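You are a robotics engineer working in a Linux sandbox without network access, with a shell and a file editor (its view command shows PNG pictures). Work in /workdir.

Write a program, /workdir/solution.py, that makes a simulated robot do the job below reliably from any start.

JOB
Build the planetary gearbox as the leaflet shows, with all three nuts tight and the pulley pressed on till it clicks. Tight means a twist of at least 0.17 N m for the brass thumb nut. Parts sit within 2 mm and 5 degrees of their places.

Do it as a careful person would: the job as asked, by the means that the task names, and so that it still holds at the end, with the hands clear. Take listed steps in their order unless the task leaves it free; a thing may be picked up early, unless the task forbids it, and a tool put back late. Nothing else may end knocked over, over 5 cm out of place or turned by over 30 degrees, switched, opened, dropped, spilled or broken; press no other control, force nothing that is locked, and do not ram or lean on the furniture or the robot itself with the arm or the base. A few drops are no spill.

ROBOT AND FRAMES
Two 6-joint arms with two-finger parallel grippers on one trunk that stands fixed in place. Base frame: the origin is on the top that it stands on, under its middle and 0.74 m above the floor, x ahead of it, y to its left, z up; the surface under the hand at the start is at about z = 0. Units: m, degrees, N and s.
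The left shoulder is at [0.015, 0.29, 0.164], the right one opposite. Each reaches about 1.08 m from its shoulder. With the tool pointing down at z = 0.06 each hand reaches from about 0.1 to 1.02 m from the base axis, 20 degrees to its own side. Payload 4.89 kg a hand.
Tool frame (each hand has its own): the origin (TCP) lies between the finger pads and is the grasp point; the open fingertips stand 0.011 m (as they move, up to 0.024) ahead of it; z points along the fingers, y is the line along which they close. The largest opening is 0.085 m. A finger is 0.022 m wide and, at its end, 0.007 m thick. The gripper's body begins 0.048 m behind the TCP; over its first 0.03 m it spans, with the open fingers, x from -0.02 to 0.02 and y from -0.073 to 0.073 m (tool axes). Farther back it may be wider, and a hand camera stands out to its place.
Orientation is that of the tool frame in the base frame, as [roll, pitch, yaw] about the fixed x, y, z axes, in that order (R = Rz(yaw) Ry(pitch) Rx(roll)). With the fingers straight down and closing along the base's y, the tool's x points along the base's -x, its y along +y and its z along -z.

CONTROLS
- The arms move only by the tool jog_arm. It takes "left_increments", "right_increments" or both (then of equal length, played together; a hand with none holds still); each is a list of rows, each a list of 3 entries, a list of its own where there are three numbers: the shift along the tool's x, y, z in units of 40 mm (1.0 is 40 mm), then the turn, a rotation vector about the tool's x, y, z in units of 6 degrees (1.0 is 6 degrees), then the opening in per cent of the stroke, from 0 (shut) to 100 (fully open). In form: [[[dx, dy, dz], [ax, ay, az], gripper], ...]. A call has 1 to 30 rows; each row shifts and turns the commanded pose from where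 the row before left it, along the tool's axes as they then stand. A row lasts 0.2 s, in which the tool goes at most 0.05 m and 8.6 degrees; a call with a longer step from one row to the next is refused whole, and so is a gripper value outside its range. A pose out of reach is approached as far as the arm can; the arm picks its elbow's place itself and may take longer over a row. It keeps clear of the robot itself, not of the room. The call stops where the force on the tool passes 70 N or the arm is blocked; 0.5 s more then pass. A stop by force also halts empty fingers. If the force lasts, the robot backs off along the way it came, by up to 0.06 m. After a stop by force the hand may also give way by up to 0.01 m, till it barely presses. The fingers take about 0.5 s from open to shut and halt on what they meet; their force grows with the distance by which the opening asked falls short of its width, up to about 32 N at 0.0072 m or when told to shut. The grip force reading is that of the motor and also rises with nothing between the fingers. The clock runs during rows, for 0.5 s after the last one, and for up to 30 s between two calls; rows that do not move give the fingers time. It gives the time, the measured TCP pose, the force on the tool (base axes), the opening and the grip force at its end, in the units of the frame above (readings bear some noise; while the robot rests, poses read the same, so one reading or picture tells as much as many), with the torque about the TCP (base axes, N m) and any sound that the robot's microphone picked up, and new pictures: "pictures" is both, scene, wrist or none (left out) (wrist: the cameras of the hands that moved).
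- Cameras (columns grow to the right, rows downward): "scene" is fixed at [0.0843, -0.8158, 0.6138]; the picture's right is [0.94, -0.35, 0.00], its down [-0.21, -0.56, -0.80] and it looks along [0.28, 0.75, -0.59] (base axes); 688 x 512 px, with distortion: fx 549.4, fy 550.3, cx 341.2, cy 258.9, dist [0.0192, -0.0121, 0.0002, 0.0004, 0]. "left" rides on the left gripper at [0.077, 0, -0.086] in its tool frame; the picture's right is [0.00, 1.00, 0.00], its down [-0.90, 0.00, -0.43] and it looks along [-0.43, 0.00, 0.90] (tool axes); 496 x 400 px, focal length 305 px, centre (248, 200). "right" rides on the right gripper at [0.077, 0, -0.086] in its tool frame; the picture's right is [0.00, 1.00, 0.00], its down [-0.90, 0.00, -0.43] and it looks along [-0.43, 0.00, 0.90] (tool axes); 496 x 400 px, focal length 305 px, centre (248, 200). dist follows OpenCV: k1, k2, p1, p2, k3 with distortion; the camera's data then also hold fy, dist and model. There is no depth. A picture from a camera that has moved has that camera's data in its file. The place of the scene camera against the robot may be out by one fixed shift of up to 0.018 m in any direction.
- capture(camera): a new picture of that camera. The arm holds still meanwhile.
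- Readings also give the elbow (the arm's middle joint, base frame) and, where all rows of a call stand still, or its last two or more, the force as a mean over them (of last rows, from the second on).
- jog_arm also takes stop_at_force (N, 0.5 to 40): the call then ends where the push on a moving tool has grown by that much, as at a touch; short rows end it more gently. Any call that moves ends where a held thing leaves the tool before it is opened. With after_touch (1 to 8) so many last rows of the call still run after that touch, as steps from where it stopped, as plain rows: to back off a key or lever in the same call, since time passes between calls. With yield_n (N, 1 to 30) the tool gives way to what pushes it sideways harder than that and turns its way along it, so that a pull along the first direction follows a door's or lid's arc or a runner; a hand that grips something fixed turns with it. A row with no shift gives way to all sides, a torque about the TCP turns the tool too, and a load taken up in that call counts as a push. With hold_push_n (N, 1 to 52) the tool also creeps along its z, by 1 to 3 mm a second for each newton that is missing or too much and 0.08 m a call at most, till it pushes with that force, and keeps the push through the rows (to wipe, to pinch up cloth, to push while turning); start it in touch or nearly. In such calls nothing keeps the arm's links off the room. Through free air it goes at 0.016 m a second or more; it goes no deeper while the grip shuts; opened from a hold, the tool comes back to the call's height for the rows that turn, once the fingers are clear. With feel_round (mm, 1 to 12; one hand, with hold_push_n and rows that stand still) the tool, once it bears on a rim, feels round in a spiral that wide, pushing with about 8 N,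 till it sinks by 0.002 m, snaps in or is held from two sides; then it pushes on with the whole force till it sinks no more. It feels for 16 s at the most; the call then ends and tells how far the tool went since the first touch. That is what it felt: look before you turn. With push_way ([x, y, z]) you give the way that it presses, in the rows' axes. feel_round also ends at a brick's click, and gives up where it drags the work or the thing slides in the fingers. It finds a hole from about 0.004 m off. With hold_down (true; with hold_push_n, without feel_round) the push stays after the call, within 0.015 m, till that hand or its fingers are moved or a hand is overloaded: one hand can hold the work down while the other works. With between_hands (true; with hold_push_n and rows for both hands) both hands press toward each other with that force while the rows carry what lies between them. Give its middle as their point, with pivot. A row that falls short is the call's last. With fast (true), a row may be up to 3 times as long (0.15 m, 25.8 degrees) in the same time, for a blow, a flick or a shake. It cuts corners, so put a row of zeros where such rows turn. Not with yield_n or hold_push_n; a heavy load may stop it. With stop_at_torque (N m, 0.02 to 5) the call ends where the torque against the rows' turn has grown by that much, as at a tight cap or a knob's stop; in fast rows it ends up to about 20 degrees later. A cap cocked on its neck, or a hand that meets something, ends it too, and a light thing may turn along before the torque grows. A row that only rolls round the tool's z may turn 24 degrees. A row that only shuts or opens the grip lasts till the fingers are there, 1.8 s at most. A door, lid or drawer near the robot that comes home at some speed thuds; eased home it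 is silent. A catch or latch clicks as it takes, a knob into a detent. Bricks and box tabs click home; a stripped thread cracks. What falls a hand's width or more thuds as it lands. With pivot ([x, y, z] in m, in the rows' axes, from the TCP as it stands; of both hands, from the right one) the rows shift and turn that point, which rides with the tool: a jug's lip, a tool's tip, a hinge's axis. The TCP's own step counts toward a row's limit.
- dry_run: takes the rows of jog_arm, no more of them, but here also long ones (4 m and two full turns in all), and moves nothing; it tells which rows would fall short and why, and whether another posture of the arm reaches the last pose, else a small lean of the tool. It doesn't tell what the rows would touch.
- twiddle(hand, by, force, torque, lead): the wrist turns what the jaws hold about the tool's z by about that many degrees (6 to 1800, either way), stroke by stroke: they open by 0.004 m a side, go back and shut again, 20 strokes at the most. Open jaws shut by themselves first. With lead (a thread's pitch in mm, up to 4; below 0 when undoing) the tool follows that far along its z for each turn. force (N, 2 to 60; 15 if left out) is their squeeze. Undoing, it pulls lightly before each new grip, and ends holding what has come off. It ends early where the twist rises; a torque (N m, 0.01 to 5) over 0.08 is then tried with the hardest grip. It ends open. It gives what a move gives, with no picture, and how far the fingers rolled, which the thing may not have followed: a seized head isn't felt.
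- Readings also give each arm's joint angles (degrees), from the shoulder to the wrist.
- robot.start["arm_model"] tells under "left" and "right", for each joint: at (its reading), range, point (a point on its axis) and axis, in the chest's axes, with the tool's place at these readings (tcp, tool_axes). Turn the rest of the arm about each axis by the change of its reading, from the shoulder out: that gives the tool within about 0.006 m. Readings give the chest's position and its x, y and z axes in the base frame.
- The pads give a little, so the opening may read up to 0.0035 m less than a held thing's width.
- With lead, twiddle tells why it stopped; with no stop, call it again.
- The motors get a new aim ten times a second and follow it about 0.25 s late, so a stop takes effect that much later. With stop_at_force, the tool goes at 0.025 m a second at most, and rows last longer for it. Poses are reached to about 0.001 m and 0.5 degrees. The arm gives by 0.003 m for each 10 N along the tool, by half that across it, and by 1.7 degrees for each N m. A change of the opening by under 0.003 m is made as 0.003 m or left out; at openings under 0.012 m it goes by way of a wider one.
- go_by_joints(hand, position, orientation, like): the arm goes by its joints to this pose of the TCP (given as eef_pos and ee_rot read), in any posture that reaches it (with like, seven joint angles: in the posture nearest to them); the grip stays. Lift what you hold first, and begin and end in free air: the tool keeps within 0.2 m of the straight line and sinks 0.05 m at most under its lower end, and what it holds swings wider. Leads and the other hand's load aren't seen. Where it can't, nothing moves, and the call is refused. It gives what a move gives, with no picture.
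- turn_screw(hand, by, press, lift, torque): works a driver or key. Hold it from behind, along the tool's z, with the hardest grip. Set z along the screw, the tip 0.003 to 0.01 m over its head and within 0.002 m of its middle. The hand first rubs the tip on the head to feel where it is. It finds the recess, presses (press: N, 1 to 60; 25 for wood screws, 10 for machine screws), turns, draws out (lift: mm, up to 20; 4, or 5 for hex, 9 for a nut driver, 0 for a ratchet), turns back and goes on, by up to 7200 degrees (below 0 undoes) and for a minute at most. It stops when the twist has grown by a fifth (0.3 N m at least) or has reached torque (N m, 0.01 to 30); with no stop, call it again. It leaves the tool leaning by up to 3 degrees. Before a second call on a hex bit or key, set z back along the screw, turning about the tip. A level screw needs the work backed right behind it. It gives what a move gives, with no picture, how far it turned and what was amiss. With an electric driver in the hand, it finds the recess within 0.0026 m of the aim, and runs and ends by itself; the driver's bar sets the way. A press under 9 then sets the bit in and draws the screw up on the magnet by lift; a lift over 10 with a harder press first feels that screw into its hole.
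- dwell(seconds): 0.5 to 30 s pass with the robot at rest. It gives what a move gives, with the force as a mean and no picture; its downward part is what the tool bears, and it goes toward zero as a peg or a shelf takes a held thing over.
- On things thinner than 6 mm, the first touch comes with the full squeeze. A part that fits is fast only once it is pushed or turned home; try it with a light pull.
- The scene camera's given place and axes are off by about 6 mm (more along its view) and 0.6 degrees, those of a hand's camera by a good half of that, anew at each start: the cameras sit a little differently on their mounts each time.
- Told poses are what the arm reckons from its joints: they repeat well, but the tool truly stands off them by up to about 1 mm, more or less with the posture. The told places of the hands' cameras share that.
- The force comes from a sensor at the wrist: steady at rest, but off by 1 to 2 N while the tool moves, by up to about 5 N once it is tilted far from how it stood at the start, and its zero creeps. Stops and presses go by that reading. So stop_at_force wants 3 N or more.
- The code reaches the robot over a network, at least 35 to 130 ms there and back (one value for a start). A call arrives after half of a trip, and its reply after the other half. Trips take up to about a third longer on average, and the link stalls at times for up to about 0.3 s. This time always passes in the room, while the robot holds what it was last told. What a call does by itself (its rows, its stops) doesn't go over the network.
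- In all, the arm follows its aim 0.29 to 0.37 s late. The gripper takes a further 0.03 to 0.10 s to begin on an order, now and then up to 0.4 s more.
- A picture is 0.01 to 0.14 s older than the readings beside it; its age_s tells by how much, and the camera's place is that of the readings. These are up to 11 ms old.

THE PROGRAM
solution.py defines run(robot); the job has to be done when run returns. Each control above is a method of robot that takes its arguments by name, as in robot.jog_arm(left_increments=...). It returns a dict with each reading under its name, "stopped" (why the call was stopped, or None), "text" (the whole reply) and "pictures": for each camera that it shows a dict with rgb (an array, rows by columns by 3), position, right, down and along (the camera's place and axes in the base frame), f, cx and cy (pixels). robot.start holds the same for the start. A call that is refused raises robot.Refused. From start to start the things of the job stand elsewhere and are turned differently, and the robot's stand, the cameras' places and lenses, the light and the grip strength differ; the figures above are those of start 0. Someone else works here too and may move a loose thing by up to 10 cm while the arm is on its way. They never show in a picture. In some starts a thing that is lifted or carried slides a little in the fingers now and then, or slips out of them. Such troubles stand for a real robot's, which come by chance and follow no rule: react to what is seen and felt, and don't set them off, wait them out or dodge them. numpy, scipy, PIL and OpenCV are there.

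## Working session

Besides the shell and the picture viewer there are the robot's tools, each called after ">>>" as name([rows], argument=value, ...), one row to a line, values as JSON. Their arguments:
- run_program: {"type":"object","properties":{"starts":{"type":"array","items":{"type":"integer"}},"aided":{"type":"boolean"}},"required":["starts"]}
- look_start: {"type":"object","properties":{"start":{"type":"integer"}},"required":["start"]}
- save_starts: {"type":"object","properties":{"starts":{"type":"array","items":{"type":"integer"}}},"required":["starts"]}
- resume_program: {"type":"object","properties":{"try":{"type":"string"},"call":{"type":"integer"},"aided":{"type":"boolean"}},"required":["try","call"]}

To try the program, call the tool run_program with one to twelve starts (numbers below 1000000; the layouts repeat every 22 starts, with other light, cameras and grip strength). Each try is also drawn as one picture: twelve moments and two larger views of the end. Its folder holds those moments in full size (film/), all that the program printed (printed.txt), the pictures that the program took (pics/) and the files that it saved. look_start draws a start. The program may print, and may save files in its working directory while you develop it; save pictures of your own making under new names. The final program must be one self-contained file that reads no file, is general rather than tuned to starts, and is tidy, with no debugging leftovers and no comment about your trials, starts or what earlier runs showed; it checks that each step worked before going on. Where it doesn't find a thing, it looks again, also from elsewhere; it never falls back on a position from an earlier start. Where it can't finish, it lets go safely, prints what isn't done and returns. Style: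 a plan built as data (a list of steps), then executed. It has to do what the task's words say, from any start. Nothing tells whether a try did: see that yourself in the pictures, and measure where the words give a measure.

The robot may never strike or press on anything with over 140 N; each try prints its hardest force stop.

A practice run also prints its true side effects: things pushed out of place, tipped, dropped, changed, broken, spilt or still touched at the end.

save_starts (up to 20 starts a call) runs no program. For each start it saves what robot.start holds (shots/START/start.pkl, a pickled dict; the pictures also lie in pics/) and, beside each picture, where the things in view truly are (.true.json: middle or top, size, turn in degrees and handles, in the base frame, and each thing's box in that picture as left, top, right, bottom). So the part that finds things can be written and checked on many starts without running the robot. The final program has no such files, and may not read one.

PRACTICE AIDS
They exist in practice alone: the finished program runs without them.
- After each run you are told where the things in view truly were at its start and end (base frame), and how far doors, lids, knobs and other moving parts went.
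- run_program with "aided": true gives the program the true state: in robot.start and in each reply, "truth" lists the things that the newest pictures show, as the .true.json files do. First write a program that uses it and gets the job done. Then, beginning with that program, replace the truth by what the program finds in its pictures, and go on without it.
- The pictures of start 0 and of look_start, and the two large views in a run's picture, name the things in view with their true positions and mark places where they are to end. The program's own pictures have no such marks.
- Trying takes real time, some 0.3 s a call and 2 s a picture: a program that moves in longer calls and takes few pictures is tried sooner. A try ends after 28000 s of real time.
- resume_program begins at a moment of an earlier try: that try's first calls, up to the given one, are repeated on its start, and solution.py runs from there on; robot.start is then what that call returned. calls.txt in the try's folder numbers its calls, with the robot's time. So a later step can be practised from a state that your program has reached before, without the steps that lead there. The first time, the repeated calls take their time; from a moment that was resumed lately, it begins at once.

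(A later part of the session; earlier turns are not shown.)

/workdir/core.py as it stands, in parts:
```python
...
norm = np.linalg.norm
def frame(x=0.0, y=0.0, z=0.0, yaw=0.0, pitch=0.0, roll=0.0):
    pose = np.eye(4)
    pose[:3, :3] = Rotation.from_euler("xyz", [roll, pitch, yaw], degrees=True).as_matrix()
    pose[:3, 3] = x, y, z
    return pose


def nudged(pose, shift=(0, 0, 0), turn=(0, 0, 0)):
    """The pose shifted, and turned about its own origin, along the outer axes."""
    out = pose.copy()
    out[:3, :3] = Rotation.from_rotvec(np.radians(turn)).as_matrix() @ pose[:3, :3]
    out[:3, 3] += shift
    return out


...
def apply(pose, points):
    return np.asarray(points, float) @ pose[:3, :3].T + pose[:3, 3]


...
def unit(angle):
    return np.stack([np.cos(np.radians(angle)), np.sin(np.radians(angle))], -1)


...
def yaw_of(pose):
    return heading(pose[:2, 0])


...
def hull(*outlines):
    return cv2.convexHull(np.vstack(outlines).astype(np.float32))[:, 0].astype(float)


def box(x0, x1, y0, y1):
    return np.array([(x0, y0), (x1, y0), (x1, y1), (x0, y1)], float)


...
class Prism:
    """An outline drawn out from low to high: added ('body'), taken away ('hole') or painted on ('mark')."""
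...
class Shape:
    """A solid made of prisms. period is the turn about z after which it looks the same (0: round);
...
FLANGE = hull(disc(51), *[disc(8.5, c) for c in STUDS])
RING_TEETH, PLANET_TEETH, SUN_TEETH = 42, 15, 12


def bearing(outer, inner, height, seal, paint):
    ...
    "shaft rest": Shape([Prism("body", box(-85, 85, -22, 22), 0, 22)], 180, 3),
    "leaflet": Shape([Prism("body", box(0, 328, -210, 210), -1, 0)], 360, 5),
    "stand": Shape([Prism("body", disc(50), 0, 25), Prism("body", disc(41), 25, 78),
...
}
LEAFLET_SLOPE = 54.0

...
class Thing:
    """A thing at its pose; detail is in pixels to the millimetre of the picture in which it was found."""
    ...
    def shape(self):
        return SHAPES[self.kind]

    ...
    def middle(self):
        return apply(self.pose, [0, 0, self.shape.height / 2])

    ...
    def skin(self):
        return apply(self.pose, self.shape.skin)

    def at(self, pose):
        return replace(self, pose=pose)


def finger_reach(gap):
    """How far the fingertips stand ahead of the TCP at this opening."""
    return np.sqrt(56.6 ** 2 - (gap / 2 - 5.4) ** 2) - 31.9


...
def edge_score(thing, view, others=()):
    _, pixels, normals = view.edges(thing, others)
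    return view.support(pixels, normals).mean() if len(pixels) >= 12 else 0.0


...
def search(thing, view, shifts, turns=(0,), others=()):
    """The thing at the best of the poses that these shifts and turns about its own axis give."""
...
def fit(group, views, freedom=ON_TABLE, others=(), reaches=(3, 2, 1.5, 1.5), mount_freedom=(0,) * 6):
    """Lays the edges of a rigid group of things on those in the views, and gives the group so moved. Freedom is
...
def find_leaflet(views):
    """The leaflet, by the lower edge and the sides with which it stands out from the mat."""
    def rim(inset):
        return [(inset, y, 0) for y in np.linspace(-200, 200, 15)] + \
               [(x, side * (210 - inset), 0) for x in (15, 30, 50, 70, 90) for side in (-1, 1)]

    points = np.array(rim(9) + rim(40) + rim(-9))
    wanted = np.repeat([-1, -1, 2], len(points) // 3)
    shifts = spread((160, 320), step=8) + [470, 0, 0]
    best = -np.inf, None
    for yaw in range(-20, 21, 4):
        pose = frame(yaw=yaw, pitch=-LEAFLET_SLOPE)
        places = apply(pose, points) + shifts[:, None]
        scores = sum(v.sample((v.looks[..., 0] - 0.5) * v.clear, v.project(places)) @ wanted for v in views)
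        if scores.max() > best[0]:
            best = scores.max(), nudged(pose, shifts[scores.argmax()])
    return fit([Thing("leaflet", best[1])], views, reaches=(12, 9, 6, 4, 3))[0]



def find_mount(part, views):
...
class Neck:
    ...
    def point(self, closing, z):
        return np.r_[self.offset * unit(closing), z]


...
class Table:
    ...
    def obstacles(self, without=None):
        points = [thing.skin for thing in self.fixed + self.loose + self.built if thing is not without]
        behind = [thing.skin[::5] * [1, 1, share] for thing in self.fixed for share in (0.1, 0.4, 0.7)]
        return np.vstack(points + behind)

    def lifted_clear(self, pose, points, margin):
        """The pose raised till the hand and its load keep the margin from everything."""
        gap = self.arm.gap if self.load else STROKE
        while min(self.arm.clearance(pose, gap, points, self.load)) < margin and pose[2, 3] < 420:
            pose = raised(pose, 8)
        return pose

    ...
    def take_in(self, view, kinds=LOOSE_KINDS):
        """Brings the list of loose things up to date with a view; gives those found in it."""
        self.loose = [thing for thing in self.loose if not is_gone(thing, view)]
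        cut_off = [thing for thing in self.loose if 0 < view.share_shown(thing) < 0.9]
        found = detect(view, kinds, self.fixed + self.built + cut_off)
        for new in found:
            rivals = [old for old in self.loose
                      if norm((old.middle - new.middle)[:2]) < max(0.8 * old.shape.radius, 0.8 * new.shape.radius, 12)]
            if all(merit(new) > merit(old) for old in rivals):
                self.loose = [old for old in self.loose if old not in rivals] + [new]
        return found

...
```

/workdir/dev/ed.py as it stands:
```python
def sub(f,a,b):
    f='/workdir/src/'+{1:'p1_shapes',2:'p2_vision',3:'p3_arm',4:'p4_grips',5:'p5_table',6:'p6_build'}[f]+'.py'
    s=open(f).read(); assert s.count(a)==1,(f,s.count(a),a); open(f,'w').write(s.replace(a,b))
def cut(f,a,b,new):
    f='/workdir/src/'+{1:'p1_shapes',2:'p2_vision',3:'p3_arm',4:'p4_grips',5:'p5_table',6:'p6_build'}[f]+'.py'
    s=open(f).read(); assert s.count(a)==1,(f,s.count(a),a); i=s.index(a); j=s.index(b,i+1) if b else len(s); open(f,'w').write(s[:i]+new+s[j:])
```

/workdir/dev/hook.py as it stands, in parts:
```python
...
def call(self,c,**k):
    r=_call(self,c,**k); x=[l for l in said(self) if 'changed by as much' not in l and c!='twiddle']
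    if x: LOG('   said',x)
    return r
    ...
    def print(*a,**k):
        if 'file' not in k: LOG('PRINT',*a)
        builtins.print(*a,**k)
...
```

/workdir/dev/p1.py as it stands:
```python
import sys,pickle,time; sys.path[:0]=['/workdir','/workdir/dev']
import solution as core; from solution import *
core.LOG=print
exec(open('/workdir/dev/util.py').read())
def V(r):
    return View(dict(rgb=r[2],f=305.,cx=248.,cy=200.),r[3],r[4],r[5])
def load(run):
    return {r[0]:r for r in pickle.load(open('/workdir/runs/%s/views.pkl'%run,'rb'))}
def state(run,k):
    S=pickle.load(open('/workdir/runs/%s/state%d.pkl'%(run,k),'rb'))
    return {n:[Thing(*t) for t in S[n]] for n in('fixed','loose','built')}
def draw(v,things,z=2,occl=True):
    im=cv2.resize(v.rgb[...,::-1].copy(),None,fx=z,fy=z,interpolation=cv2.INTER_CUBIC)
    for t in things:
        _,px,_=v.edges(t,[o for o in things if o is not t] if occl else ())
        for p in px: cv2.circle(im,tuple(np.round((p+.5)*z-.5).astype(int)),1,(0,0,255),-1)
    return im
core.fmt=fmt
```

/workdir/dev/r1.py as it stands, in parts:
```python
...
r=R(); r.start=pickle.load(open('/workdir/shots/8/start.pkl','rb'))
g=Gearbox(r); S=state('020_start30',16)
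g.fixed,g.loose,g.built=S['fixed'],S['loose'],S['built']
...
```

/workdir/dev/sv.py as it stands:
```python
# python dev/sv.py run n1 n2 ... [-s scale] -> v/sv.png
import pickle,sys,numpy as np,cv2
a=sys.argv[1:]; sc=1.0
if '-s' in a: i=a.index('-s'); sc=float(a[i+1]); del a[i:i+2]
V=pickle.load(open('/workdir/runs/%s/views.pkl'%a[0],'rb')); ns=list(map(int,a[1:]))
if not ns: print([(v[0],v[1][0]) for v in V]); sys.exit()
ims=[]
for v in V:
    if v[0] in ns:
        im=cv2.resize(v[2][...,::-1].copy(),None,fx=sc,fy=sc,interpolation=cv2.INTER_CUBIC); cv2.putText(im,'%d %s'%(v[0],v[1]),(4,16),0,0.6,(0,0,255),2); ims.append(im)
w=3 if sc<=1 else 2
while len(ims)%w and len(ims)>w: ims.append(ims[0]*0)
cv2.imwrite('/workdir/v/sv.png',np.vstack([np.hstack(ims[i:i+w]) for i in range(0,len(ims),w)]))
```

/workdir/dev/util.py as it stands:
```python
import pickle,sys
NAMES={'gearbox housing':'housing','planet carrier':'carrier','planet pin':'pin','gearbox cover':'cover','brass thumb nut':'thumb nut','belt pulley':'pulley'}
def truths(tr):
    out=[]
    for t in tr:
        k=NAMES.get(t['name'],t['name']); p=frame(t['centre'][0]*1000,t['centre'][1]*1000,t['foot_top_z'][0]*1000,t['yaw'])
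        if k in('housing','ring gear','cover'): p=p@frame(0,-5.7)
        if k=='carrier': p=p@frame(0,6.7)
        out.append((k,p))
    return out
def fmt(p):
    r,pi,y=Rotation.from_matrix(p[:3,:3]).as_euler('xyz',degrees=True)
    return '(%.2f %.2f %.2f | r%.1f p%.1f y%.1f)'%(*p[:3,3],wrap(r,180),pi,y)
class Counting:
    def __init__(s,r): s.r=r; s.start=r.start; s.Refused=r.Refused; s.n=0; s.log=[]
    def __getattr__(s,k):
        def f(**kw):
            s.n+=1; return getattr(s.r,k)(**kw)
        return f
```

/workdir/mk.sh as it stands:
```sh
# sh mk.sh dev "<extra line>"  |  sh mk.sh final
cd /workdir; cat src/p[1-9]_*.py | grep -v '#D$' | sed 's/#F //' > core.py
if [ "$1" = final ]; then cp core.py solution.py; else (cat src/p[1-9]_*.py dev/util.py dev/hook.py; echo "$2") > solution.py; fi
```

View /workdir/v/a.png

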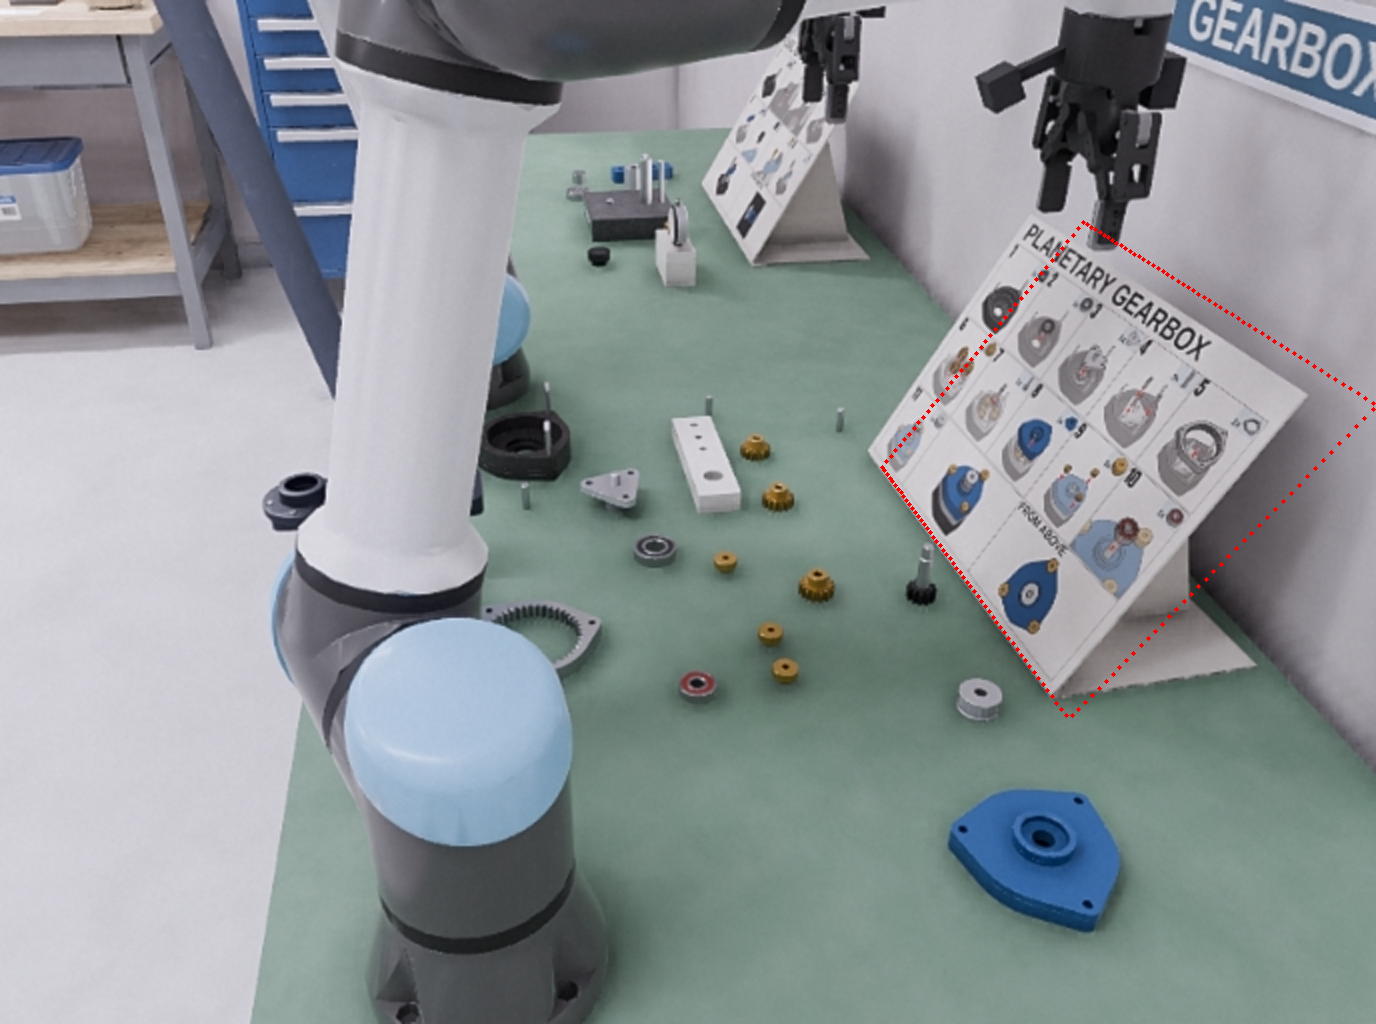

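```bash
cd /workdir/dev; sed -n '/===== 3/,$p' ../runs/020_start7/log.txt | grep -v -E "gearbox by|\] carrier" | cut -c1-300 | head -60; python3 - <<'E'
from p1 import *
for k in (0,3,5):
    S=state('020_start7',k); print(k,[(t.kind,t.middle.round().tolist(),round(t.score,2)) for t in S['loose']])
E
```

```text
[71 196s 201r] ===== 3 pin
[73 201s 205r]    said ['head pan, tilt: [2.2, 56.2]']
[73 201s 206r] found [('pin', '(233.26 180.28 0.00 | r0.0 p0.0 y-0.3)', np.float64(0.64)), ('pin', '(262.28 324.13 0.00 | r0.0 p0.0 y0.3)', np.float64(0.56))]
[74 201s 208r] hold left (272.34 326.87 37.37 | r0.0 p-25.0 y-164.7) 8 14 relay part (262.28 324.13 0.00 | r0.0 p0.0 y0.3)
[75 205s 209r]    said ['head pan, tilt: [2.2, 56.2]']
[76 207s 211r]    said ['head pan, tilt: [2.2, 56.2]']
[77 208s 212r]    said ['head pan, tilt: [2.2, 56.2]']
[77 208s 212r] grip 8.0 43.8 err (-0.31 0.37 0.04 | r-0.1 p-0.1 y0.3) None
[79 210s 214r]    said ['head pan, tilt: [2.2, 56.2]']
[80 213s 217r]    said ['head pan, tilt: [2.2, 56.2]']
[80 213s 217r] set down pin (330.00 340.00 0.00 | r-0.0 p0.0 y0.3) err (-0.51 0.08 0.10 | r-0.0 p-0.0 y-0.0)
[81 214s 217r]    said ['head pan, tilt: [2.2, 56.2]']
[82 216s 218r]    said ['head pan, tilt: [2.2, 56.2]']
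[84 219s 220r]    said ['head pan, tilt: [2.2, 56.2]']
[84 219s 221r] found [('shaft rest', '(309.75 170.60 0.00 | r0.0 p0.0 y90.1)', np.float64(0.83)), ('pin', '(232.89 180.53 0.00 | r0.0 p0.0 y0.2)', np.float64(0.5)), ('pin', '(258.47 156.05 0.00 | r0.0 p0.0 y-0.1)', np.float64(0.45))]
[85 219s 222r] hold left (232.89 180.53 38.68 | r0.0 p0.0 y150.2) 8 14 direct part (232.89 180.53 0.00 | r0.0 p0.0 y0.2)
[86 222s 223r]    said ['head pan, tilt: [2.2, 56.2]']
[87 224s 224r]    said ['head pan, tilt: [2.2, 56.2]']
[88 225s 224r]    said ['head pan, tilt: [2.2, 56.2]']
[88 225s 224r] grip 8.0 44.1 err (-0.27 0.35 -0.32 | r-0.4 p0.0 y-0.2) None
[89 229s 227r]    said ['head pan, tilt: [2.2, 56.2]']
[89 229s 227r] held (0.27 0.00 39.00 | r-0.3 p-0.2 y150.2) best (-0.55 0.39 38.99 | r-0.3 p-0.2 y150.2) other (-0.71 0.11 39.17 | r-0.5 p-0.3 y150.2) [0.52 0.47] ([0.347, 0.054, 0.1], [0.085, 0.115], -30.0, 1) [345.8  54.5 100.2]
[90 232s 229r]    said ['head pan, tilt: [2.2, 56.2]']
[91 233s 230r]    said ['head pan, tilt: [2.2, 56.2]']
[92 234s 231r]    said ['head pan, tilt: [2.2, 56.2]']
[93 236s 233r]    said ['head pan, tilt: [2.2, 56.2]']
[93 236s 233r] lowered (-0.57 -0.33 -4.41 | r-0.2 p0.1 y-0.1) [0.2 0.9 1.9]
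[94 239s 239r]    said ['head pan, tilt: [2.2, 56.2]']
[94 239s 239r] rubbed 0.7 (0.43 -0.76 -5.20 | r-0.7 p-0.2 y0.1) [2.  1.1 5.8]
[95 241s 241r]    said ['head pan, tilt: [2.2, 56.2]']
[95 241s 241r] lowered (-0.97 -0.56 0.69 | r0.3 p-0.4 y-0.1) [0.2 0.1 2.3]
[96 242s 242r]    said ['head pan, tilt: [2.2, 56.2]']
[97 243s 243r]    said ['head pan, tilt: [2.2, 56.2]']
[98 245s 245r]    said ['head pan, tilt: [2.2, 56.2]']
[98 245s 245r] placed (-0.34 0.26 -0.01 | r-0.1 p-0.0 y0.0) 0.67 ([0.353, 0.004, 0.039], [0.024, 0.054], -31.0, 0)
[98 245s 245r] ===== 4 pin
[100 250s 248r]    said ['head pan, tilt: [2.2, 56.2]']
[100 250s 249r] found [('pin', '(329.29 339.92 0.00 | r0.0 p0.0 y0.0)', np.float64(0.53))]
[101 250s 249r] hold left (329.29 339.92 38.68 | r0.0 p0.0 y-165.0) 8 14 direct part (329.29 339.92 0.00 | r0.0 p0.0 y0.0)
[102 252s 250r]    said ['head pan, tilt: [2.2, 56.2]']
[103 254s 251r]    said ['head pan, tilt: [2.2, 56.2]']
[104 256s 251r]    said ['head pan, tilt: [2.2, 56.2]']
[104 256s 251r] grip 8.0 43.7 err (0.07 0.10 0.38 | r0.0 p0.0 y0.2) None
[105 261s 256r]    said ['head pan, tilt: [2.2, 56.2]']
[105 261s 256r] held (-0.07 0.00 38.30 | r0.0 p0.0 y-165.2) best (-1.12 0.44 38.30 | r0.0 p0.0 y-165.2) other (-1.04 0.16 38.14 | r-0.1 p-0.2 y-165.2) [0.71 0.64] ([0.379, 0.031, 0.1], [0.085, 0.115], 156.0, 1) [378.6  31.8  99.8]
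[106 264s 258r]    said ['head pan, tilt: [2.2, 56.2]']
[107 265s 259r]    said ['head pan, tilt: [2.2, 56.2]']
[108 266s 260r]    said ['head pan, tilt: [2.2, 56.2]']
[109 269s 263r]    said ['head pan, tilt: [2.2, 56.2]']
[109 269s 263r] lowered (0.69 -0.50 1.00 | r-0.3 p0.0 y0.2) [-0.7  0.4  4.5]
[110 270s 264r]    said ['head pan, tilt: [2.2, 56.2]']
[111 272s 265r]    said ['head pan, tilt: [2.2, 56.2]']
[112 274s 266r]    said ['head pan, tilt: [2.2, 56.2]']
[112 274s 266r] placed (0.35 -0.07 0.00 | r0.1 p0.1 y0.0) 0.34 ([0.306, 0.006, 0.039], [0.024, 0.054], 145.0, 0)
[113 279s 270r]    said ['head pan, tilt: [2.2, 56.2]']
[113 279s 270r] placed (0.32 -0.09 -0.00 | r0.1 p0.2 y0.0) 0.73 ([0.306, 0.006, 0.039], [0.024, 0.054], 145.0, 0)
[113 279s 270r] ===== 5 pin
[114 285s 274r]    said ['head pan, tilt: [2.2, 56.2]']
[115 288s 276r]    said ['head pan, tilt: [2.2, 56.2]']
[116 293s 278r]    said ['head pan, tilt: [2.2, 56.2]']
0 [('planet gear', [450.0, 40.0, 11.0], np.float64(0.55)), ('planet gear', [474.0, 257.0, 11.0], np.float64(0.41)), ('housing', [330.0, -9.0, 34.0], np.float64(0.69)), ('shaft rest', [310.0, 170.0, 11.0], np.float64(0.85)), ('carrier', [169.0, 183.0, 21.0], np.float64(0.74)), ('large bearing', [110.0, -3.0, 6.0], np.float64(0.83)), ('pulley', [208.0, -40.0, 8.0], np.float64(0.72)), ('planet gear', [118.0, 75.0, 11.0], np.float64(0.53)), ('pin', [233.0, 180.0, 15.0], np.float64(0.55)), ('pin', [261.0, 324.0, 15.0], np.float64(0.6)), ('small bearing', [565.0, -327.0, 5.0], np.float64(0.71)), ('thumb nut', [431.0, -397.0, 7.0], np.float64(0.76)), ('thumb nut', [466.0, -175.0, 7.0], np.float64(0.71)), ('cover', [325.0, -333.0, 14.0], np.float64(0.72)), ('ring gear', [350.0, -190.0, 7.0], np.float64(0.66)), ('sun gear', [138.0, -81.0, 30.0], np.float64(0.48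)), ('thumb nut', [155.0, -347.0, 7.0], np.float64(0.74))]
3 [('planet gear', [450.0, 40.0, 11.0], np.float64(0.55)), ('planet gear', [474.0, 257.0, 11.0], np.float64(0.41)), ('shaft rest', [310.0, 170.0, 11.0], np.float64(0.85)), ('pin', [261.0, 324.0, 15.0], np.float64(0.6)), ('small bearing', [565.0, -327.0, 5.0], np.float64(0.71)), ('thumb nut', [431.0, -397.0, 7.0], np.float64(0.76)), ('cover', [325.0, -333.0, 14.0], np.float64(0.72)), ('ring gear', [350.0, -190.0, 7.0], np.float64(0.66)), ('thumb nut', [155.0, -347.0, 7.0], np.float64(0.74)), ('planet gear', [118.0, 76.0, 11.0], np.float64(0.63)), ('sun gear', [138.0, -81.0, 30.0], np.float64(0.5)), ('pulley', [207.0, -40.0, 8.0], np.float64(0.76)), ('pin', [233.0, 180.0, 15.0], np.float64(0.5)), ('thumb nut', [465.0, -176.0, 7.0], np.float64(0.75))]
5 [('planet gear', [450.0, 40.0, 11.0], np.float64(0.55)), ('planet gear', [474.0, 257.0, 11.0], np.float64(0.41)), ('small bearing', [565.0, -327.0, 5.0], np.float64(0.71)), ('thumb nut', [431.0, -397.0, 7.0], np.float64(0.76)), ('cover', [325.0, -333.0, 14.0], np.float64(0.72)), ('ring gear', [350.0, -190.0, 7.0], np.float64(0.66)), ('thumb nut', [155.0, -347.0, 7.0], np.float64(0.74)), ('planet gear', [118.0, 76.0, 11.0], np.float64(0.63)), ('sun gear', [138.0, -81.0, 30.0], np.float64(0.5)), ('pulley', [207.0, -40.0, 8.0], np.float64(0.76)), ('thumb nut', [465.0, -176.0, 7.0], np.float64(0.75)), ('shaft rest', [310.0, 171.0, 11.0], np.float64(0.83))]
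```

```bash
cd /workdir/dev; cat > lay.py <<'E'
# merges the true start places of every layout -> layouts.pkl
from p1 import *
import json,glob,os,re
LAY={n:[] for n in range(22)}
def add(n,tr):
    for t in tr or []:
        k=NAMES.get(t['name'],t['name'])
        if not any(q['k']==k and norm(np.array(q['centre'])-t['centre'])<0.012 for q in LAY[n]): LAY[n].append(dict(t,k=k))
for d in glob.glob('/workdir/shots/*'):
    for f in glob.glob(d+'/pics/*.true.json'):
        tr=json.load(open(f)); add(int(os.path.basename(d))%22,tr['things'] if isinstance(tr,dict) else tr)
for f in glob.glob('/workdir/runs/012_start*/survey.pkl'):
    n=int(re.search(r'start(\d+)',f).group(1))%22; D,t0=pickle.load(open(f,'rb'))
    for r in D: add(n,r[5])
    add(n,t0)
for f in glob.glob('/workdir/runs/0[12]*_start*/state0.pkl'):
    n=int(re.search(r'start(\d+)',f).group(1))%22; n0=pickle.load(open(f,'rb'))['n']
    if os.path.exists(f.replace('state0','views')):
        for r in pickle.load(open(f.replace('state0','views'),'rb')):
            if r[0]<=n0: add(n,r[6])
pickle.dump(LAY,open('layouts.pkl','wb'))
want={'housing':1,'large bearing':1,'carrier':1,'pin':3,'ring gear':1,'planet gear':3,'sun gear':1,'cover':1,'thumb nut':3,'small bearing':1,'pulley':1}
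ab={'housing':'H','large bearing':'LB','carrier':'C','pin':'p','ring gear':'R','planet gear':'G','sun gear':'S','cover':'V','thumb nut':'n','small bearing':'sb','pulley':'P'}
for n in LAY:
    print(n,' '.join('%s%d,%d%s'%(ab[k],t['centre'][0]*1000,t['centre'][1]*1000,'!' if t['tilt']>5 else '') for k in want for t in LAY[n] if t['k']==k),'MISS',[k for k in want if sum(t['k']==k for t in LAY[n])!=want[k]],{t['k'] for t in LAY[n]}-set(want))
E
python3 lay.py
```

```text
Traceback (most recent call last):
  File "/workdir/dev/lay.py", line 20, in <module>
    if r[0]<=n0: add(n,r[6])
       ^^^^^^^^
TypeError: '<=' not supported between instances of 'str' and 'int'
```

```bash
cd /workdir/dev; sed -i 's/if r\[0\]<=n0: add/if isinstance(r[0],int) and r[0]<=n0: add/' lay.py; python3 lay.py
```

```text
0 H398,-22 LB121,98 C177,305 p210,-41 p431,266 p200,23 R357,-177 G477,209 G404,320 G227,168 S200,-88 V318,-314 n215,-387 n274,-456 n254,-152 sb480,-313 P92,-134 MISS [] {'shaft rest', 'gearbox leaflet'}
1 H308,28 LB186,104 C191,299 p126,129 p408,-33 p366,-64 R314,-146 G211,-115 G426,138 G364,365 S126,41 V249,-302 n397,41 n433,-232 n442,-68 sb494,-333 P123,-75 MISS [] set()
2 H301,-30 LB202,43 C130,128 p386,-69 p404,-34 p240,268 R346,-173 G459,12 G395,133 G399,255 S101,-92 V298,-360 n169,-10 n172,-297 n149,-121 sb224,-136 MISS ['pulley'] set()
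3 H319,-41 LB174,192 C253,101! p472,129 p473,-51 p379,292 R364,-215 G496,275 G372,357 G211,340 S379,60 V290,-429 n383,187 n58,-263 n435,-125 sb112,-123 P180,-35 MISS [] set()
4 H323,51 LB131,72 C459,32 p137,303 p259,336 p448,132 R355,-161 G225,9 G379,-52 G438,194 S228,-368 V399,-342 n125,-208 n319,-53 n138,-137 sb149,-15 P228,-98 MISS [] set()
5 H328,-1 LB189,-59 C211,352 p420,-36 p385,236 p438,309 R126,123 G379,339 G381,191 G143,232 S55,-184 V315,-323 n343,-152 n436,74 n343,100 sb399,-136 P571,-183 MISS [] set()
6 H320,-18 LB66,227 C171,238 p270,406 p195,9 p403,149 R100,-107 G196,348 G221,57 G369,308 S228,132 V348,-373 n332,110 n350,222 n316,-131 sb110,-292 P176,166 MISS [] {'shaft rest', 'gearbox leaflet'}
7 H325,-11 LB111,-3 C168,177 p262,324 p259,156 p233,180 R355,-189 G450,41 G475,257 G118,75 S138,-80 V331,-333 n431,-397 n465,-175 n154,-347 sb565,-327 P208,-39 MISS [] {'shaft rest', 'gearbox leaflet'}
8 H113,229 LB232,16 C207,103 p482,235 p337,289 p113,121 R112,-106 G373,90 G373,196 G372,-67 S465,-90 V443,-403 n295,-17 n313,-182 n312,-132 sb237,-186 MISS ['pulley'] set()
9 H301,-33 LB209,78 C399,184 p261,156 p323,46 p438,270 R325,-164 G303,305 G185,-48 G419,21 S245,-297 V416,-414 n211,-120 n241,-196 n298,-428 sb120,-306 P453,-143 MISS [] set()
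10 H334,40 LB434,266 C231,368 p332,130 p201,243 p378,282 R162,115 G276,-58 G450,363 G155,298 S500,-308 V230,-202 n441,110 n429,-162 n486,-251 sb363,-96 P188,-6 MISS [] {'shaft rest', 'gearbox leaflet'}
11 H271,15 LB125,-81 C19,199 p26,122 p156,42 p71,-10 R303,-147 G130,94 G381,217 G422,145 S61,-100 V302,-400 n142,-1 n189,-106 n407,-219 sb386,18 P132,-195 MISS [] {'shaft rest', 'gearbox leaflet'}
12 H241,16 p496,278 p197,123 p450,276 R358,-170 G359,62 G194,-91 G208,179 S121,-67 V341,-353 n226,-222 n432,-325 n431,23 sb214,-335 P203,-161 MISS ['large bearing', 'carrier'] {'gearbox leaflet'}
13 H181,-45 LB120,287 C226,73 p125,61 p447,274 p450,182 R394,-183 G464,31 G374,126 G358,46 S149,-307 V331,-330 n261,-454 n295,-32 n449,-372 sb424,-59 MISS ['pulley'] set()
14 H298,66 LB414,23 C449,140 p357,163 p377,235 p219,223 R337,-113 G450,234 G410,309 G267,404 S156,105 V193,-151 n278,-297 n474,-12 n222,-258 sb171,42 P155,-23 MISS [] {'gearbox leaflet'}
15 H178,-80 LB435,256 C353,368 p472,192 p275,90 p126,221 R311,-139 G69,82 G347,-21 G392,102 S482,13 V511,-220 n239,180 n361,36 n419,-94 sb83,-77 MISS ['pulley'] set()
16 H398,41 LB159,187 C279,22 p220,91 p400,352 p217,237 R285,-119 G415,231 G171,279 G245,287 S245,157 V315,-352 n116,48 n57,-78 n576,-199 sb375,-234 MISS ['pulley'] set()
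17 H259,51 LB130,-45 C47,86 p175,78 p507,397 p376,-38 R387,-129 G162,132 G421,339 G416,235 S208,-123 V475,-289 n436,123 n366,56 n211,-49 sb178,-237 MISS ['pulley'] set()
18 H311,-12 LB198,129 C412,112 p91,137 p386,172 p214,37 R317,-146 G109,11 G464,-51 G431,226 S261,-318 V349,-438 n459,-153 n420,-302 n413,22 sb158,-67 MISS ['pulley'] set()
19 H245,52 LB156,209 p243,-29 p436,362 p90,28 R277,-139 G96,113 G399,263 G351,96 S171,-37 V279,-283 n176,-146 n487,-284 n368,-389 sb11,-140 P381,-18 MISS ['carrier'] set()
20 H269,14 LB339,135 C141,228 p319,352 R305,-139 G55,132 G391,245 S154,-93 V286,-294 n370,76 n22,-74 n431,119 sb407,-44 P154,-8 MISS ['pin', 'planet gear'] {'dial gauge', 'gearbox leaflet'}
21 H279,147 LB124,202 C383,401 p374,98 p192,154 p389,279 R129,45 G539,379 G344,255 G170,374 S304,9 V111,-236 n400,-11 n393,-107 n56,-109 sb281,-150 P396,-194 MISS [] {'shaft rest', 'gearbox leaflet'}
```

```bash
cd /workdir/dev; python3 sv.py 020_start11; grep -v "head pan" ../runs/020_start11/log.txt | cut -c1-420 | sed -n '1,14p'; python3 sv.py 020_start11 5 6 9 10 -s 1.4
```

```text
[(4, 'l'), (5, 'l'), (6, 'l'), (8, 'r'), (9, 'r'), (10, 'r'), (11, 'r'), (12, 'r'), (13, 'r'), (14, 'r'), (16, 'l'), (17, 'l'), (18, 'l'), (19, 'l'), (22, 'r'), (27, 'r'), (41, 'r'), (42, 'r'), (43, 'r'), (44, 'r'), (45, 'r'), (46, 'r'), (48, 'l'), (49, 'l'), (50, 'l'), (51, 'l'), (52, 'l'), (53, 'l'), (54, 'l'), (55, 'l'), (57, 'r'), (58, 'r'), (59, 'r'), (60, 'r'), (61, 'r'), (62, 'r'), (63, 'r'), (64, 'r'), (66, 'l'), (67, 'l'), (68, 'l'), (69, 'l'), (70, 'l')]
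[10 29s 21r] found []
[10 29s 22r] found [('housing', '(268.99 12.51 0.00 | r0.0 p0.0 y108.6)', np.float64(0.67))]
[10 29s 26r] found [('housing', '(267.89 11.56 0.00 | r0.0 p0.0 y108.6)', np.float64(0.64))]
[10 29s 26r] found []
[10 29s 27r] found [('cover', '(304.25 -395.98 0.00 | r0.0 p0.0 y18.5)', np.float64(0.74)), ('ring gear', '(296.84 -148.31 0.00 | r0.0 p0.0 y54.3)', np.float64(0.67))]
[10 29s 29r] found [('ring gear', '(297.55 -148.68 0.00 | r0.0 p0.0 y54.2)', np.float64(0.62))]
[14 49s 43r] calibration housing (269.67 9.95 0.00 | r0.0 p0.0 y109.0) (74.83 -0.45 -83.97 | r-25.5 p-0.1 y89.7) [0.61 0.61 0.63 0.64]
[19 76s 60r] calibration housing (269.42 9.88 0.00 | r0.0 p0.0 y108.8) (77.74 -1.01 -88.76 | r-25.5 p0.0 y89.8) [0.67 0.67 0.65 0.67]
[19 76s 64r] found [('small bearing', '(385.15 19.19 0.00 | r0.0 p0.0 y0.7)', np.float64(0.84)), ('planet gear', '(380.84 217.86 0.00 | r0.0 p0.0 y-9.3)', np.float64(0.61)), ('planet gear', '(421.86 145.99 0.00 | r0.0 p0.0 y4.9)', np.float64(0.52))]
[19 76s 69r] found [('housing', '(269.17 10.36 0.00 | r0.0 p0.0 y108.8)', np.float64(0.68)), ('shaft rest', '(259.30 220.41 0.00 | r0.0 p0.0 y89.9)', np.float64(0.9)), ('small bearing', '(384.54 19.25 0.00 | r0.0 p0.0 y0.4)', np.float64(0.77)), ('planet gear', '(380.23 217.59 0.00 | r0.0 p0.0 y-8.7)', np.float64(0.48)), ('planet gear', '(420.93 145.79 0.00 | r0.0 p0.0 y5.1)', np.float64(0.49))]
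[19 76s 78r] found [('shaft rest', '(260.15 220.64 0.00 | r0.0 p0.0 y89.9)', np.float64(0.83)), ('large bearing', '(124.81 -79.37 0.00 | r0.0 p0.0 y0.8)', np.float64(0.79)), ('planet gear', '(130.21 94.61 0.00 | r0.0 p0.0 y-8.8)', np.float64(0.5)), ('planet gear', '(380.46 217.56 -0.00 | r0.0 p0.0 y-9.2)', np.float64(0.46)), ('thumb nut', '(141.45 -0.16 0.00 | r0.0 p0.0 y0.3)', np.float64(0.8)), ('planet gear', '(421
[19 76s 81r] found [('small bearing', '(384.86 17.39 0.00 | r0.0 p0.0 y-0.7)', np.float64(0.75)), ('thumb nut', '(407.15 -219.70 0.00 | r0.0 p0.0 y0.5)', np.float64(0.82)), ('thumb nut', '(631.26 -538.38 4.77 | r48.0 p0.0 y38.1)', np.float64(0.37))]
[19 76s 84r] found [('cover', '(306.79 -395.61 0.00 | r0.0 p0.0 y18.8)', np.float64(0.74)), ('ring gear', '(298.18 -149.24 0.00 | r0.0 p0.0 y54.6)', np.float64(0.67)), ('small bearing', '(385.11 18.78 0.00 | r0.0 p0.0 y0.6)', np.float64(0.71)), ('thumb nut', '(407.45 -218.41 0.00 | r0.0 p0.0 y-0.1)', np.float64(0.75))]
[19 76s 90r] found [('ring gear', '(298.28 -148.48 0.00 | r0.0 p0.0 y54.5)', np.float64(0.62)), ('large bearing', '(125.15 -80.59 0.00 | r0.0 p0.0 y-0.0)', np.float64(0.76)), ('pulley', '(132.95 -195.03 0.00 | r0.0 p0.0 y-0.3)', np.float64(0.8)), ('planet gear', '(129.53 94.07 0.00 | r0.0 p0.0 y-9.1)', np.float64(0.53)), ('sun gear', '(61.04 -100.16 0.00 | r0.0 p0.0 y-5.7)', np.float64(0.57)), ('thumb nut', '(141.17 
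```

View /workdir/v/sv.png

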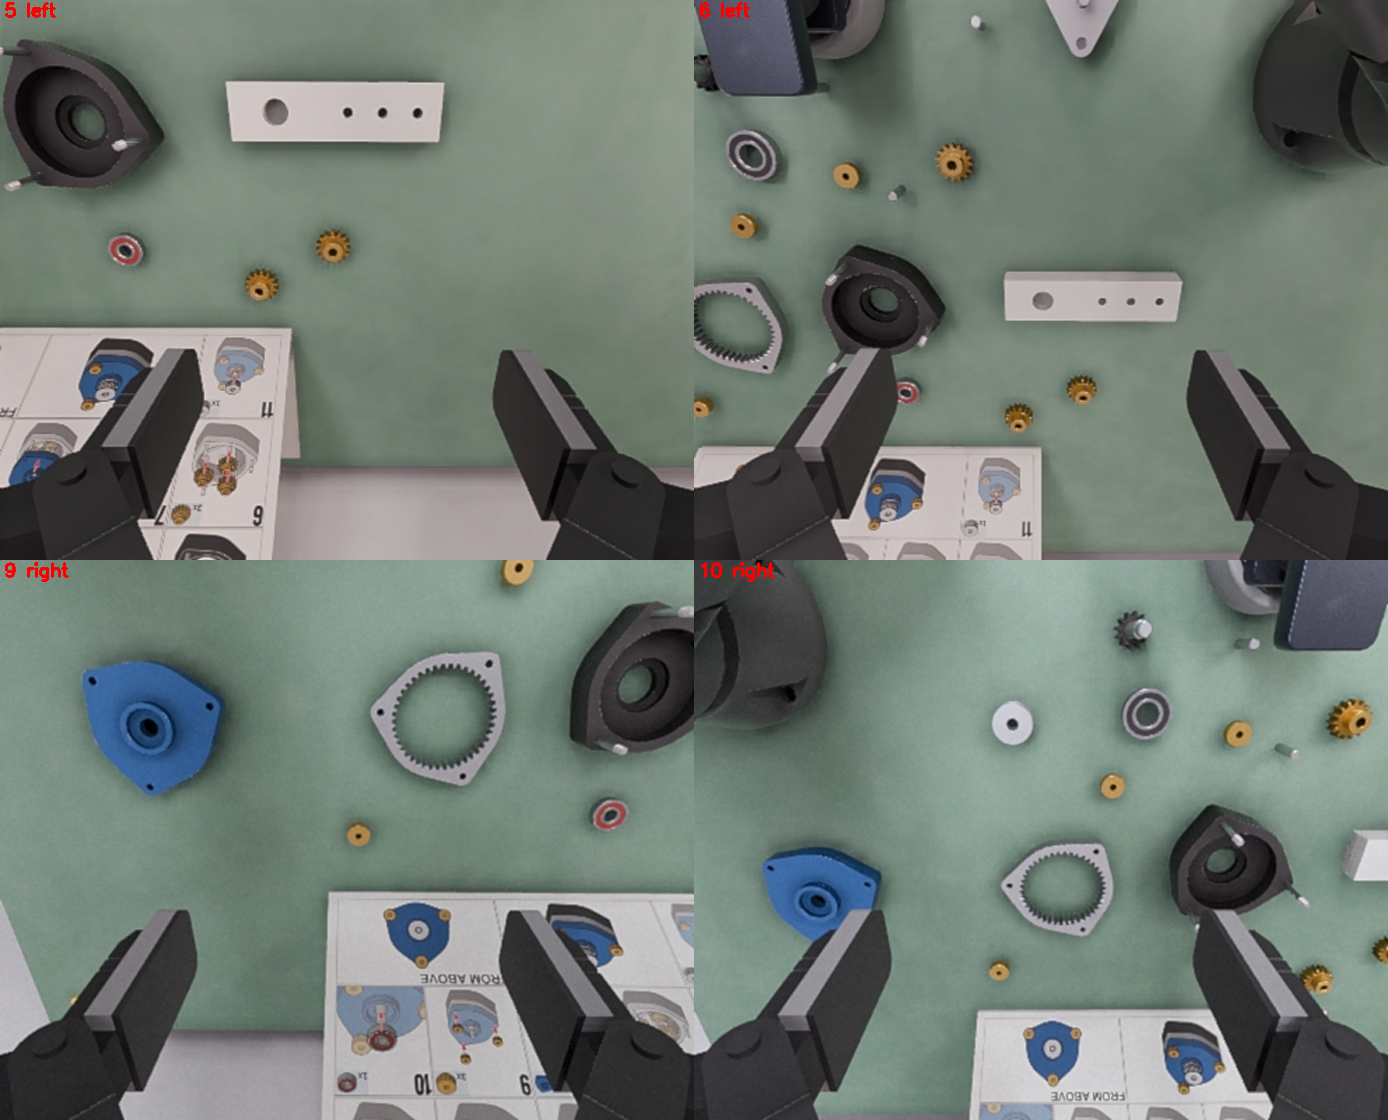

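```bash
cd /workdir/dev; cat ed.py; python3 - <<'E'
from ed import *
sub(1,'box(0, 328, -210, 210)','box(0, 297, -210, 210)')
sub(1,'LEAFLET_SLOPE = 54.0','LEAFLET_SLOPE = 63.0')
sub(1,'''    def at(self, pose):
        return replace(self, pose=pose)
''','''    def at(self, pose):
        return replace(self, pose=pose)

    def covers(self, point):
        """Whether the point lies over the thing, or so near its middle that nothing else can stand there."""
        inside = cv2.pointPolygonTest(np.float32(hull(self.skin[:, :2])), point[:2].tolist(), True)
        return inside > -2 or norm((point - self.middle)[:2]) < 12
''')
sub(5,'''            rivals = [old for old in self.loose
                      if norm((old.middle - new.middle)[:2]) < max(0.8 * old.shape.radius, 0.8 * new.shape.radius, 12)]
''','''            rivals = [old for old in self.loose if old.covers(new.middle) or new.covers(old.middle)]
''')
E
sed -i "s/if 'changed by as much' not in l and c!='twiddle'/if 'changed by as much' not in l and 'head pan' not in l and c!='twiddle'/" hook.py
cd ..; sh mk.sh dev ""; cd dev; cat > r2.py <<'E'
from p1 import *
import glob,re
LAY=pickle.load(open('layouts.pkl','rb'))
for n in range(22):
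    s=[(t['k'],t['centre'],t['yaw'],t['size']) for t in LAY[n] if t['k'] in('shaft rest','gearbox leaflet')]
    fs=[f for f in sorted(glob.glob('/workdir/runs/0[12]*_start*/state0.pkl')) if int(re.search(r'start(\d+)',f).group(1))%22==n]
    o=''
    if fs:
        S=state(fs[-1].split('/')[3],0); o=[(t.kind,t.pose[:2,3].round().tolist(),round(yaw_of(t.pose))) for t in S['fixed'][1:]+S['loose'] if t.kind in('leaflet','shaft rest','pulley')]
    print(n,[(a[0][:5],a[1][:2],a[2]) for a in s],o)
E
python3 r2.py
```

```text
def sub(f,a,b):
    f='/workdir/src/'+{1:'p1_shapes',2:'p2_vision',3:'p3_arm',4:'p4_grips',5:'p5_table',6:'p6_build'}[f]+'.py'
    s=open(f).read(); assert s.count(a)==1,(f,s.count(a),a); open(f,'w').write(s.replace(a,b))
def cut(f,a,b,new):
    f='/workdir/src/'+{1:'p1_shapes',2:'p2_vision',3:'p3_arm',4:'p4_grips',5:'p5_table',6:'p6_build'}[f]+'.py'
    s=open(f).read(); assert s.count(a)==1,(f,s.count(a),a); i=s.index(a); j=s.index(b,i+1) if b else len(s); open(f,'w').write(s[:i]+new+s[j:])
0 [('gearb', [0.592, -0.062], -90.0), ('shaft', [0.31, 0.17], -90.0)] [('leaflet', [494.0, -62.0], -2), ('shaft rest', [310.0, 171.0], 90), ('pulley', [92.0, -133.0], 1)]
1 [] [('leaflet', [485.0, 127.0], 2), ('shaft rest', [310.0, 221.0], 90), ('pulley', [122.0, -74.0], -2)]
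2 [] [('leaflet', [505.0, -87.0], 0), ('shaft rest', [311.0, 169.0], 90), ('pulley', [460.0, -149.0], 2)]
3 [] [('leaflet', [520.0, -20.0], 1), ('shaft rest', [311.0, 171.0], 90), ('pulley', [598.0, 181.0], 179), ('pulley', [180.0, -34.0], 1)]
4 [] [('leaflet', [529.0, -3.0], 4), ('shaft rest', [310.0, 220.0], 90), ('shaft rest', [541.0, -110.0], 91), ('pulley', [228.0, -98.0], 3)]
5 [] [('leaflet', [512.0, 95.0], 2), ('shaft rest', [311.0, 270.0], 90), ('pulley', [571.0, -183.0], 0)]
6 [('gearb', [0.536, 0.118], -91.0), ('shaft', [0.26, 0.27], -90.0)] [('leaflet', [441.0, 122.0], -1), ('shaft rest', [260.0, 270.0], 90), ('pulley', [175.0, 166.0], 1)]
7 [('gearb', [0.61, -0.011], -91.0), ('shaft', [0.31, 0.17], -90.0)] [('leaflet', [516.0, -10.0], -1), ('shaft rest', [310.0, 170.0], 90), ('pulley', [208.0, -40.0], 1)]
8 [] [('leaflet', [514.0, -35.0], 3), ('shaft rest', [310.0, 170.0], 90), ('pulley', [462.0, -240.0], 0)]
9 [] [('leaflet', [514.0, -56.0], 1), ('shaft rest', [309.0, 170.0], 90), ('pulley', [595.0, 141.0], 174), ('pulley', [453.0, -143.0], 0)]
10 [('gearb', [0.609, 0.075], -93.0), ('shaft', [0.31, 0.27], -90.0)] [('leaflet', [515.0, 82.0], -3), ('shaft rest', [310.0, 270.0], 90), ('pulley', [187.0, -7.0], -1)]
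11 [('gearb', [0.571, -0.038], -90.0), ('shaft', [0.26, 0.22], -90.0)] [('leaflet', [476.0, -40.0], 0), ('shaft rest', [259.0, 220.0], 90), ('pulley', [133.0, -195.0], 0)]
12 [('gearb', [0.602, -0.015], -95.0)] 
13 [] [('leaflet', [505.0, -37.0], 0), ('shaft rest', [310.0, 172.0], 90), ('pulley', [168.0, -193.0], 0)]
14 [('gearb', [0.613, 0.123], -91.0)] [('leaflet', [519.0, 131.0], -1), ('shaft rest', [309.0, 270.0], 90), ('pulley', [155.0, -23.0], 1)]
15 [] [('leaflet', [525.0, 73.0], 1), ('shaft rest', [310.0, 220.0], 90), ('pulley', [265.0, 39.0], -1)]
16 [] [('leaflet', [509.0, 64.0], -5), ('shaft rest', [310.0, 220.0], 90), ('pulley', [441.0, -80.0], 3)]
17 [] [('leaflet', [515.0, 68.0], -3), ('pulley', [422.0, -24.0], -1), ('shaft rest', [311.0, 270.0], 90)]
18 [] 
19 [] 
20 [('gearb', [0.562, 0.064], -92.0)] 
21 [('gearb', [0.538, 0.108], -90.0), ('shaft', [0.26, 0.32], -90.0)] [('leaflet', [444.0, 112.0], 0), ('shaft rest', [261.0, 321.0], 90), ('pulley', [396.0, -193.0], 1)]
```

```bash
cd /workdir/dev; python3 - <<'E'
from ed import *
sub(1,'''Shape([Prism("body", box(0, 297, -210, 210), -1, 0)], 360, 5)''','''Shape([Prism("body", np.array([(0, 0), (193, 0), 297 * unit(LEAFLET_SLOPE)]), 0, 420)], 360, 5)''')
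sub(1,'''}
LEAFLET_SLOPE = 63.0
''','''}
''')
sub(1,'''RING_TEETH, PLANET_TEETH, SUN_TEETH = 42, 15, 12
''','''RING_TEETH, PLANET_TEETH, SUN_TEETH = 42, 15, 12
LEAFLET_SLOPE = 63.0
''')
sub(2,'''            best = scores.max(), nudged(pose, shifts[scores.argmax()])
    return fit([Thing("leaflet", best[1])], views, reaches=(12, 9, 6, 4, 3))[0]


''','''            best = scores.max(), frame(*shifts[scores.argmax()], yaw) @ frame(y=210, roll=90)
    return fit([Thing("leaflet", best[1])], views, reaches=(12, 9, 6, 4, 3))[0]

''')
cut(5,'''        points = [thing.skin for thing in self.fixed + self.loose + self.built if thing is not without]''','''
    def lifted_clear''','''        return np.vstack([thing.skin for thing in self.fixed + self.loose + self.built if thing is not without])
''')
E
cd ..; sh mk.sh dev ""; cd dev; cat > r2.py <<'E'
from p1 import *
import glob
ims=[]
for run in ('020_start30','020_start11','020_start4','020_start9','020_start10','020_start7','017_start14','016_start21'):
    L=load(run); ks=list(L)[:6]; S=pickle.load(open('/workdir/runs/%s/state0.pkl'%run,'rb'))
    vs=[V(L[k][:4]+(S[L[k][1]][0],)+L[k][5:]) for k in ks]
    lf=find_leaflet(vs); lf,=fit([lf],vs,reaches=(9,6,4,3)); c=apply(lf.pose,[96.5,0,210]); print(run,c.round(),round(yaw_of(lf.pose),1),round(edge_score(lf,vs[0]),2),round(edge_score(lf,vs[3]),2))
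    if len(ims)<6: ims+=[draw(vs[0],[lf],1),draw(vs[3],[lf],1)]
cv2.imwrite('../v/a.png',np.vstack([np.hstack(ims[:3]),np.hstack(ims[3:])]))
E
python3 r2.py
```

```text
020_start30 [616. -27.   0.] 3.4 0.59 0.7
020_start11 [579. -38.   0.] 0.4 0.62 0.83
020_start4 [717.  -3.   0.] -2.1 0.73 0.24
020_start9 [618. -56.   0.] 0.9 0.66 0.77
020_start10 [617.  75.   0.] -2.6 0.8 0.58
020_start7 [660. -11.   0.] 1.7 0.67 0.54
017_start14 [630. 128.   0.] -2.8 0.65 0.25
016_start21 [538. 107.   0.] 0.4 0.66 0.47
```

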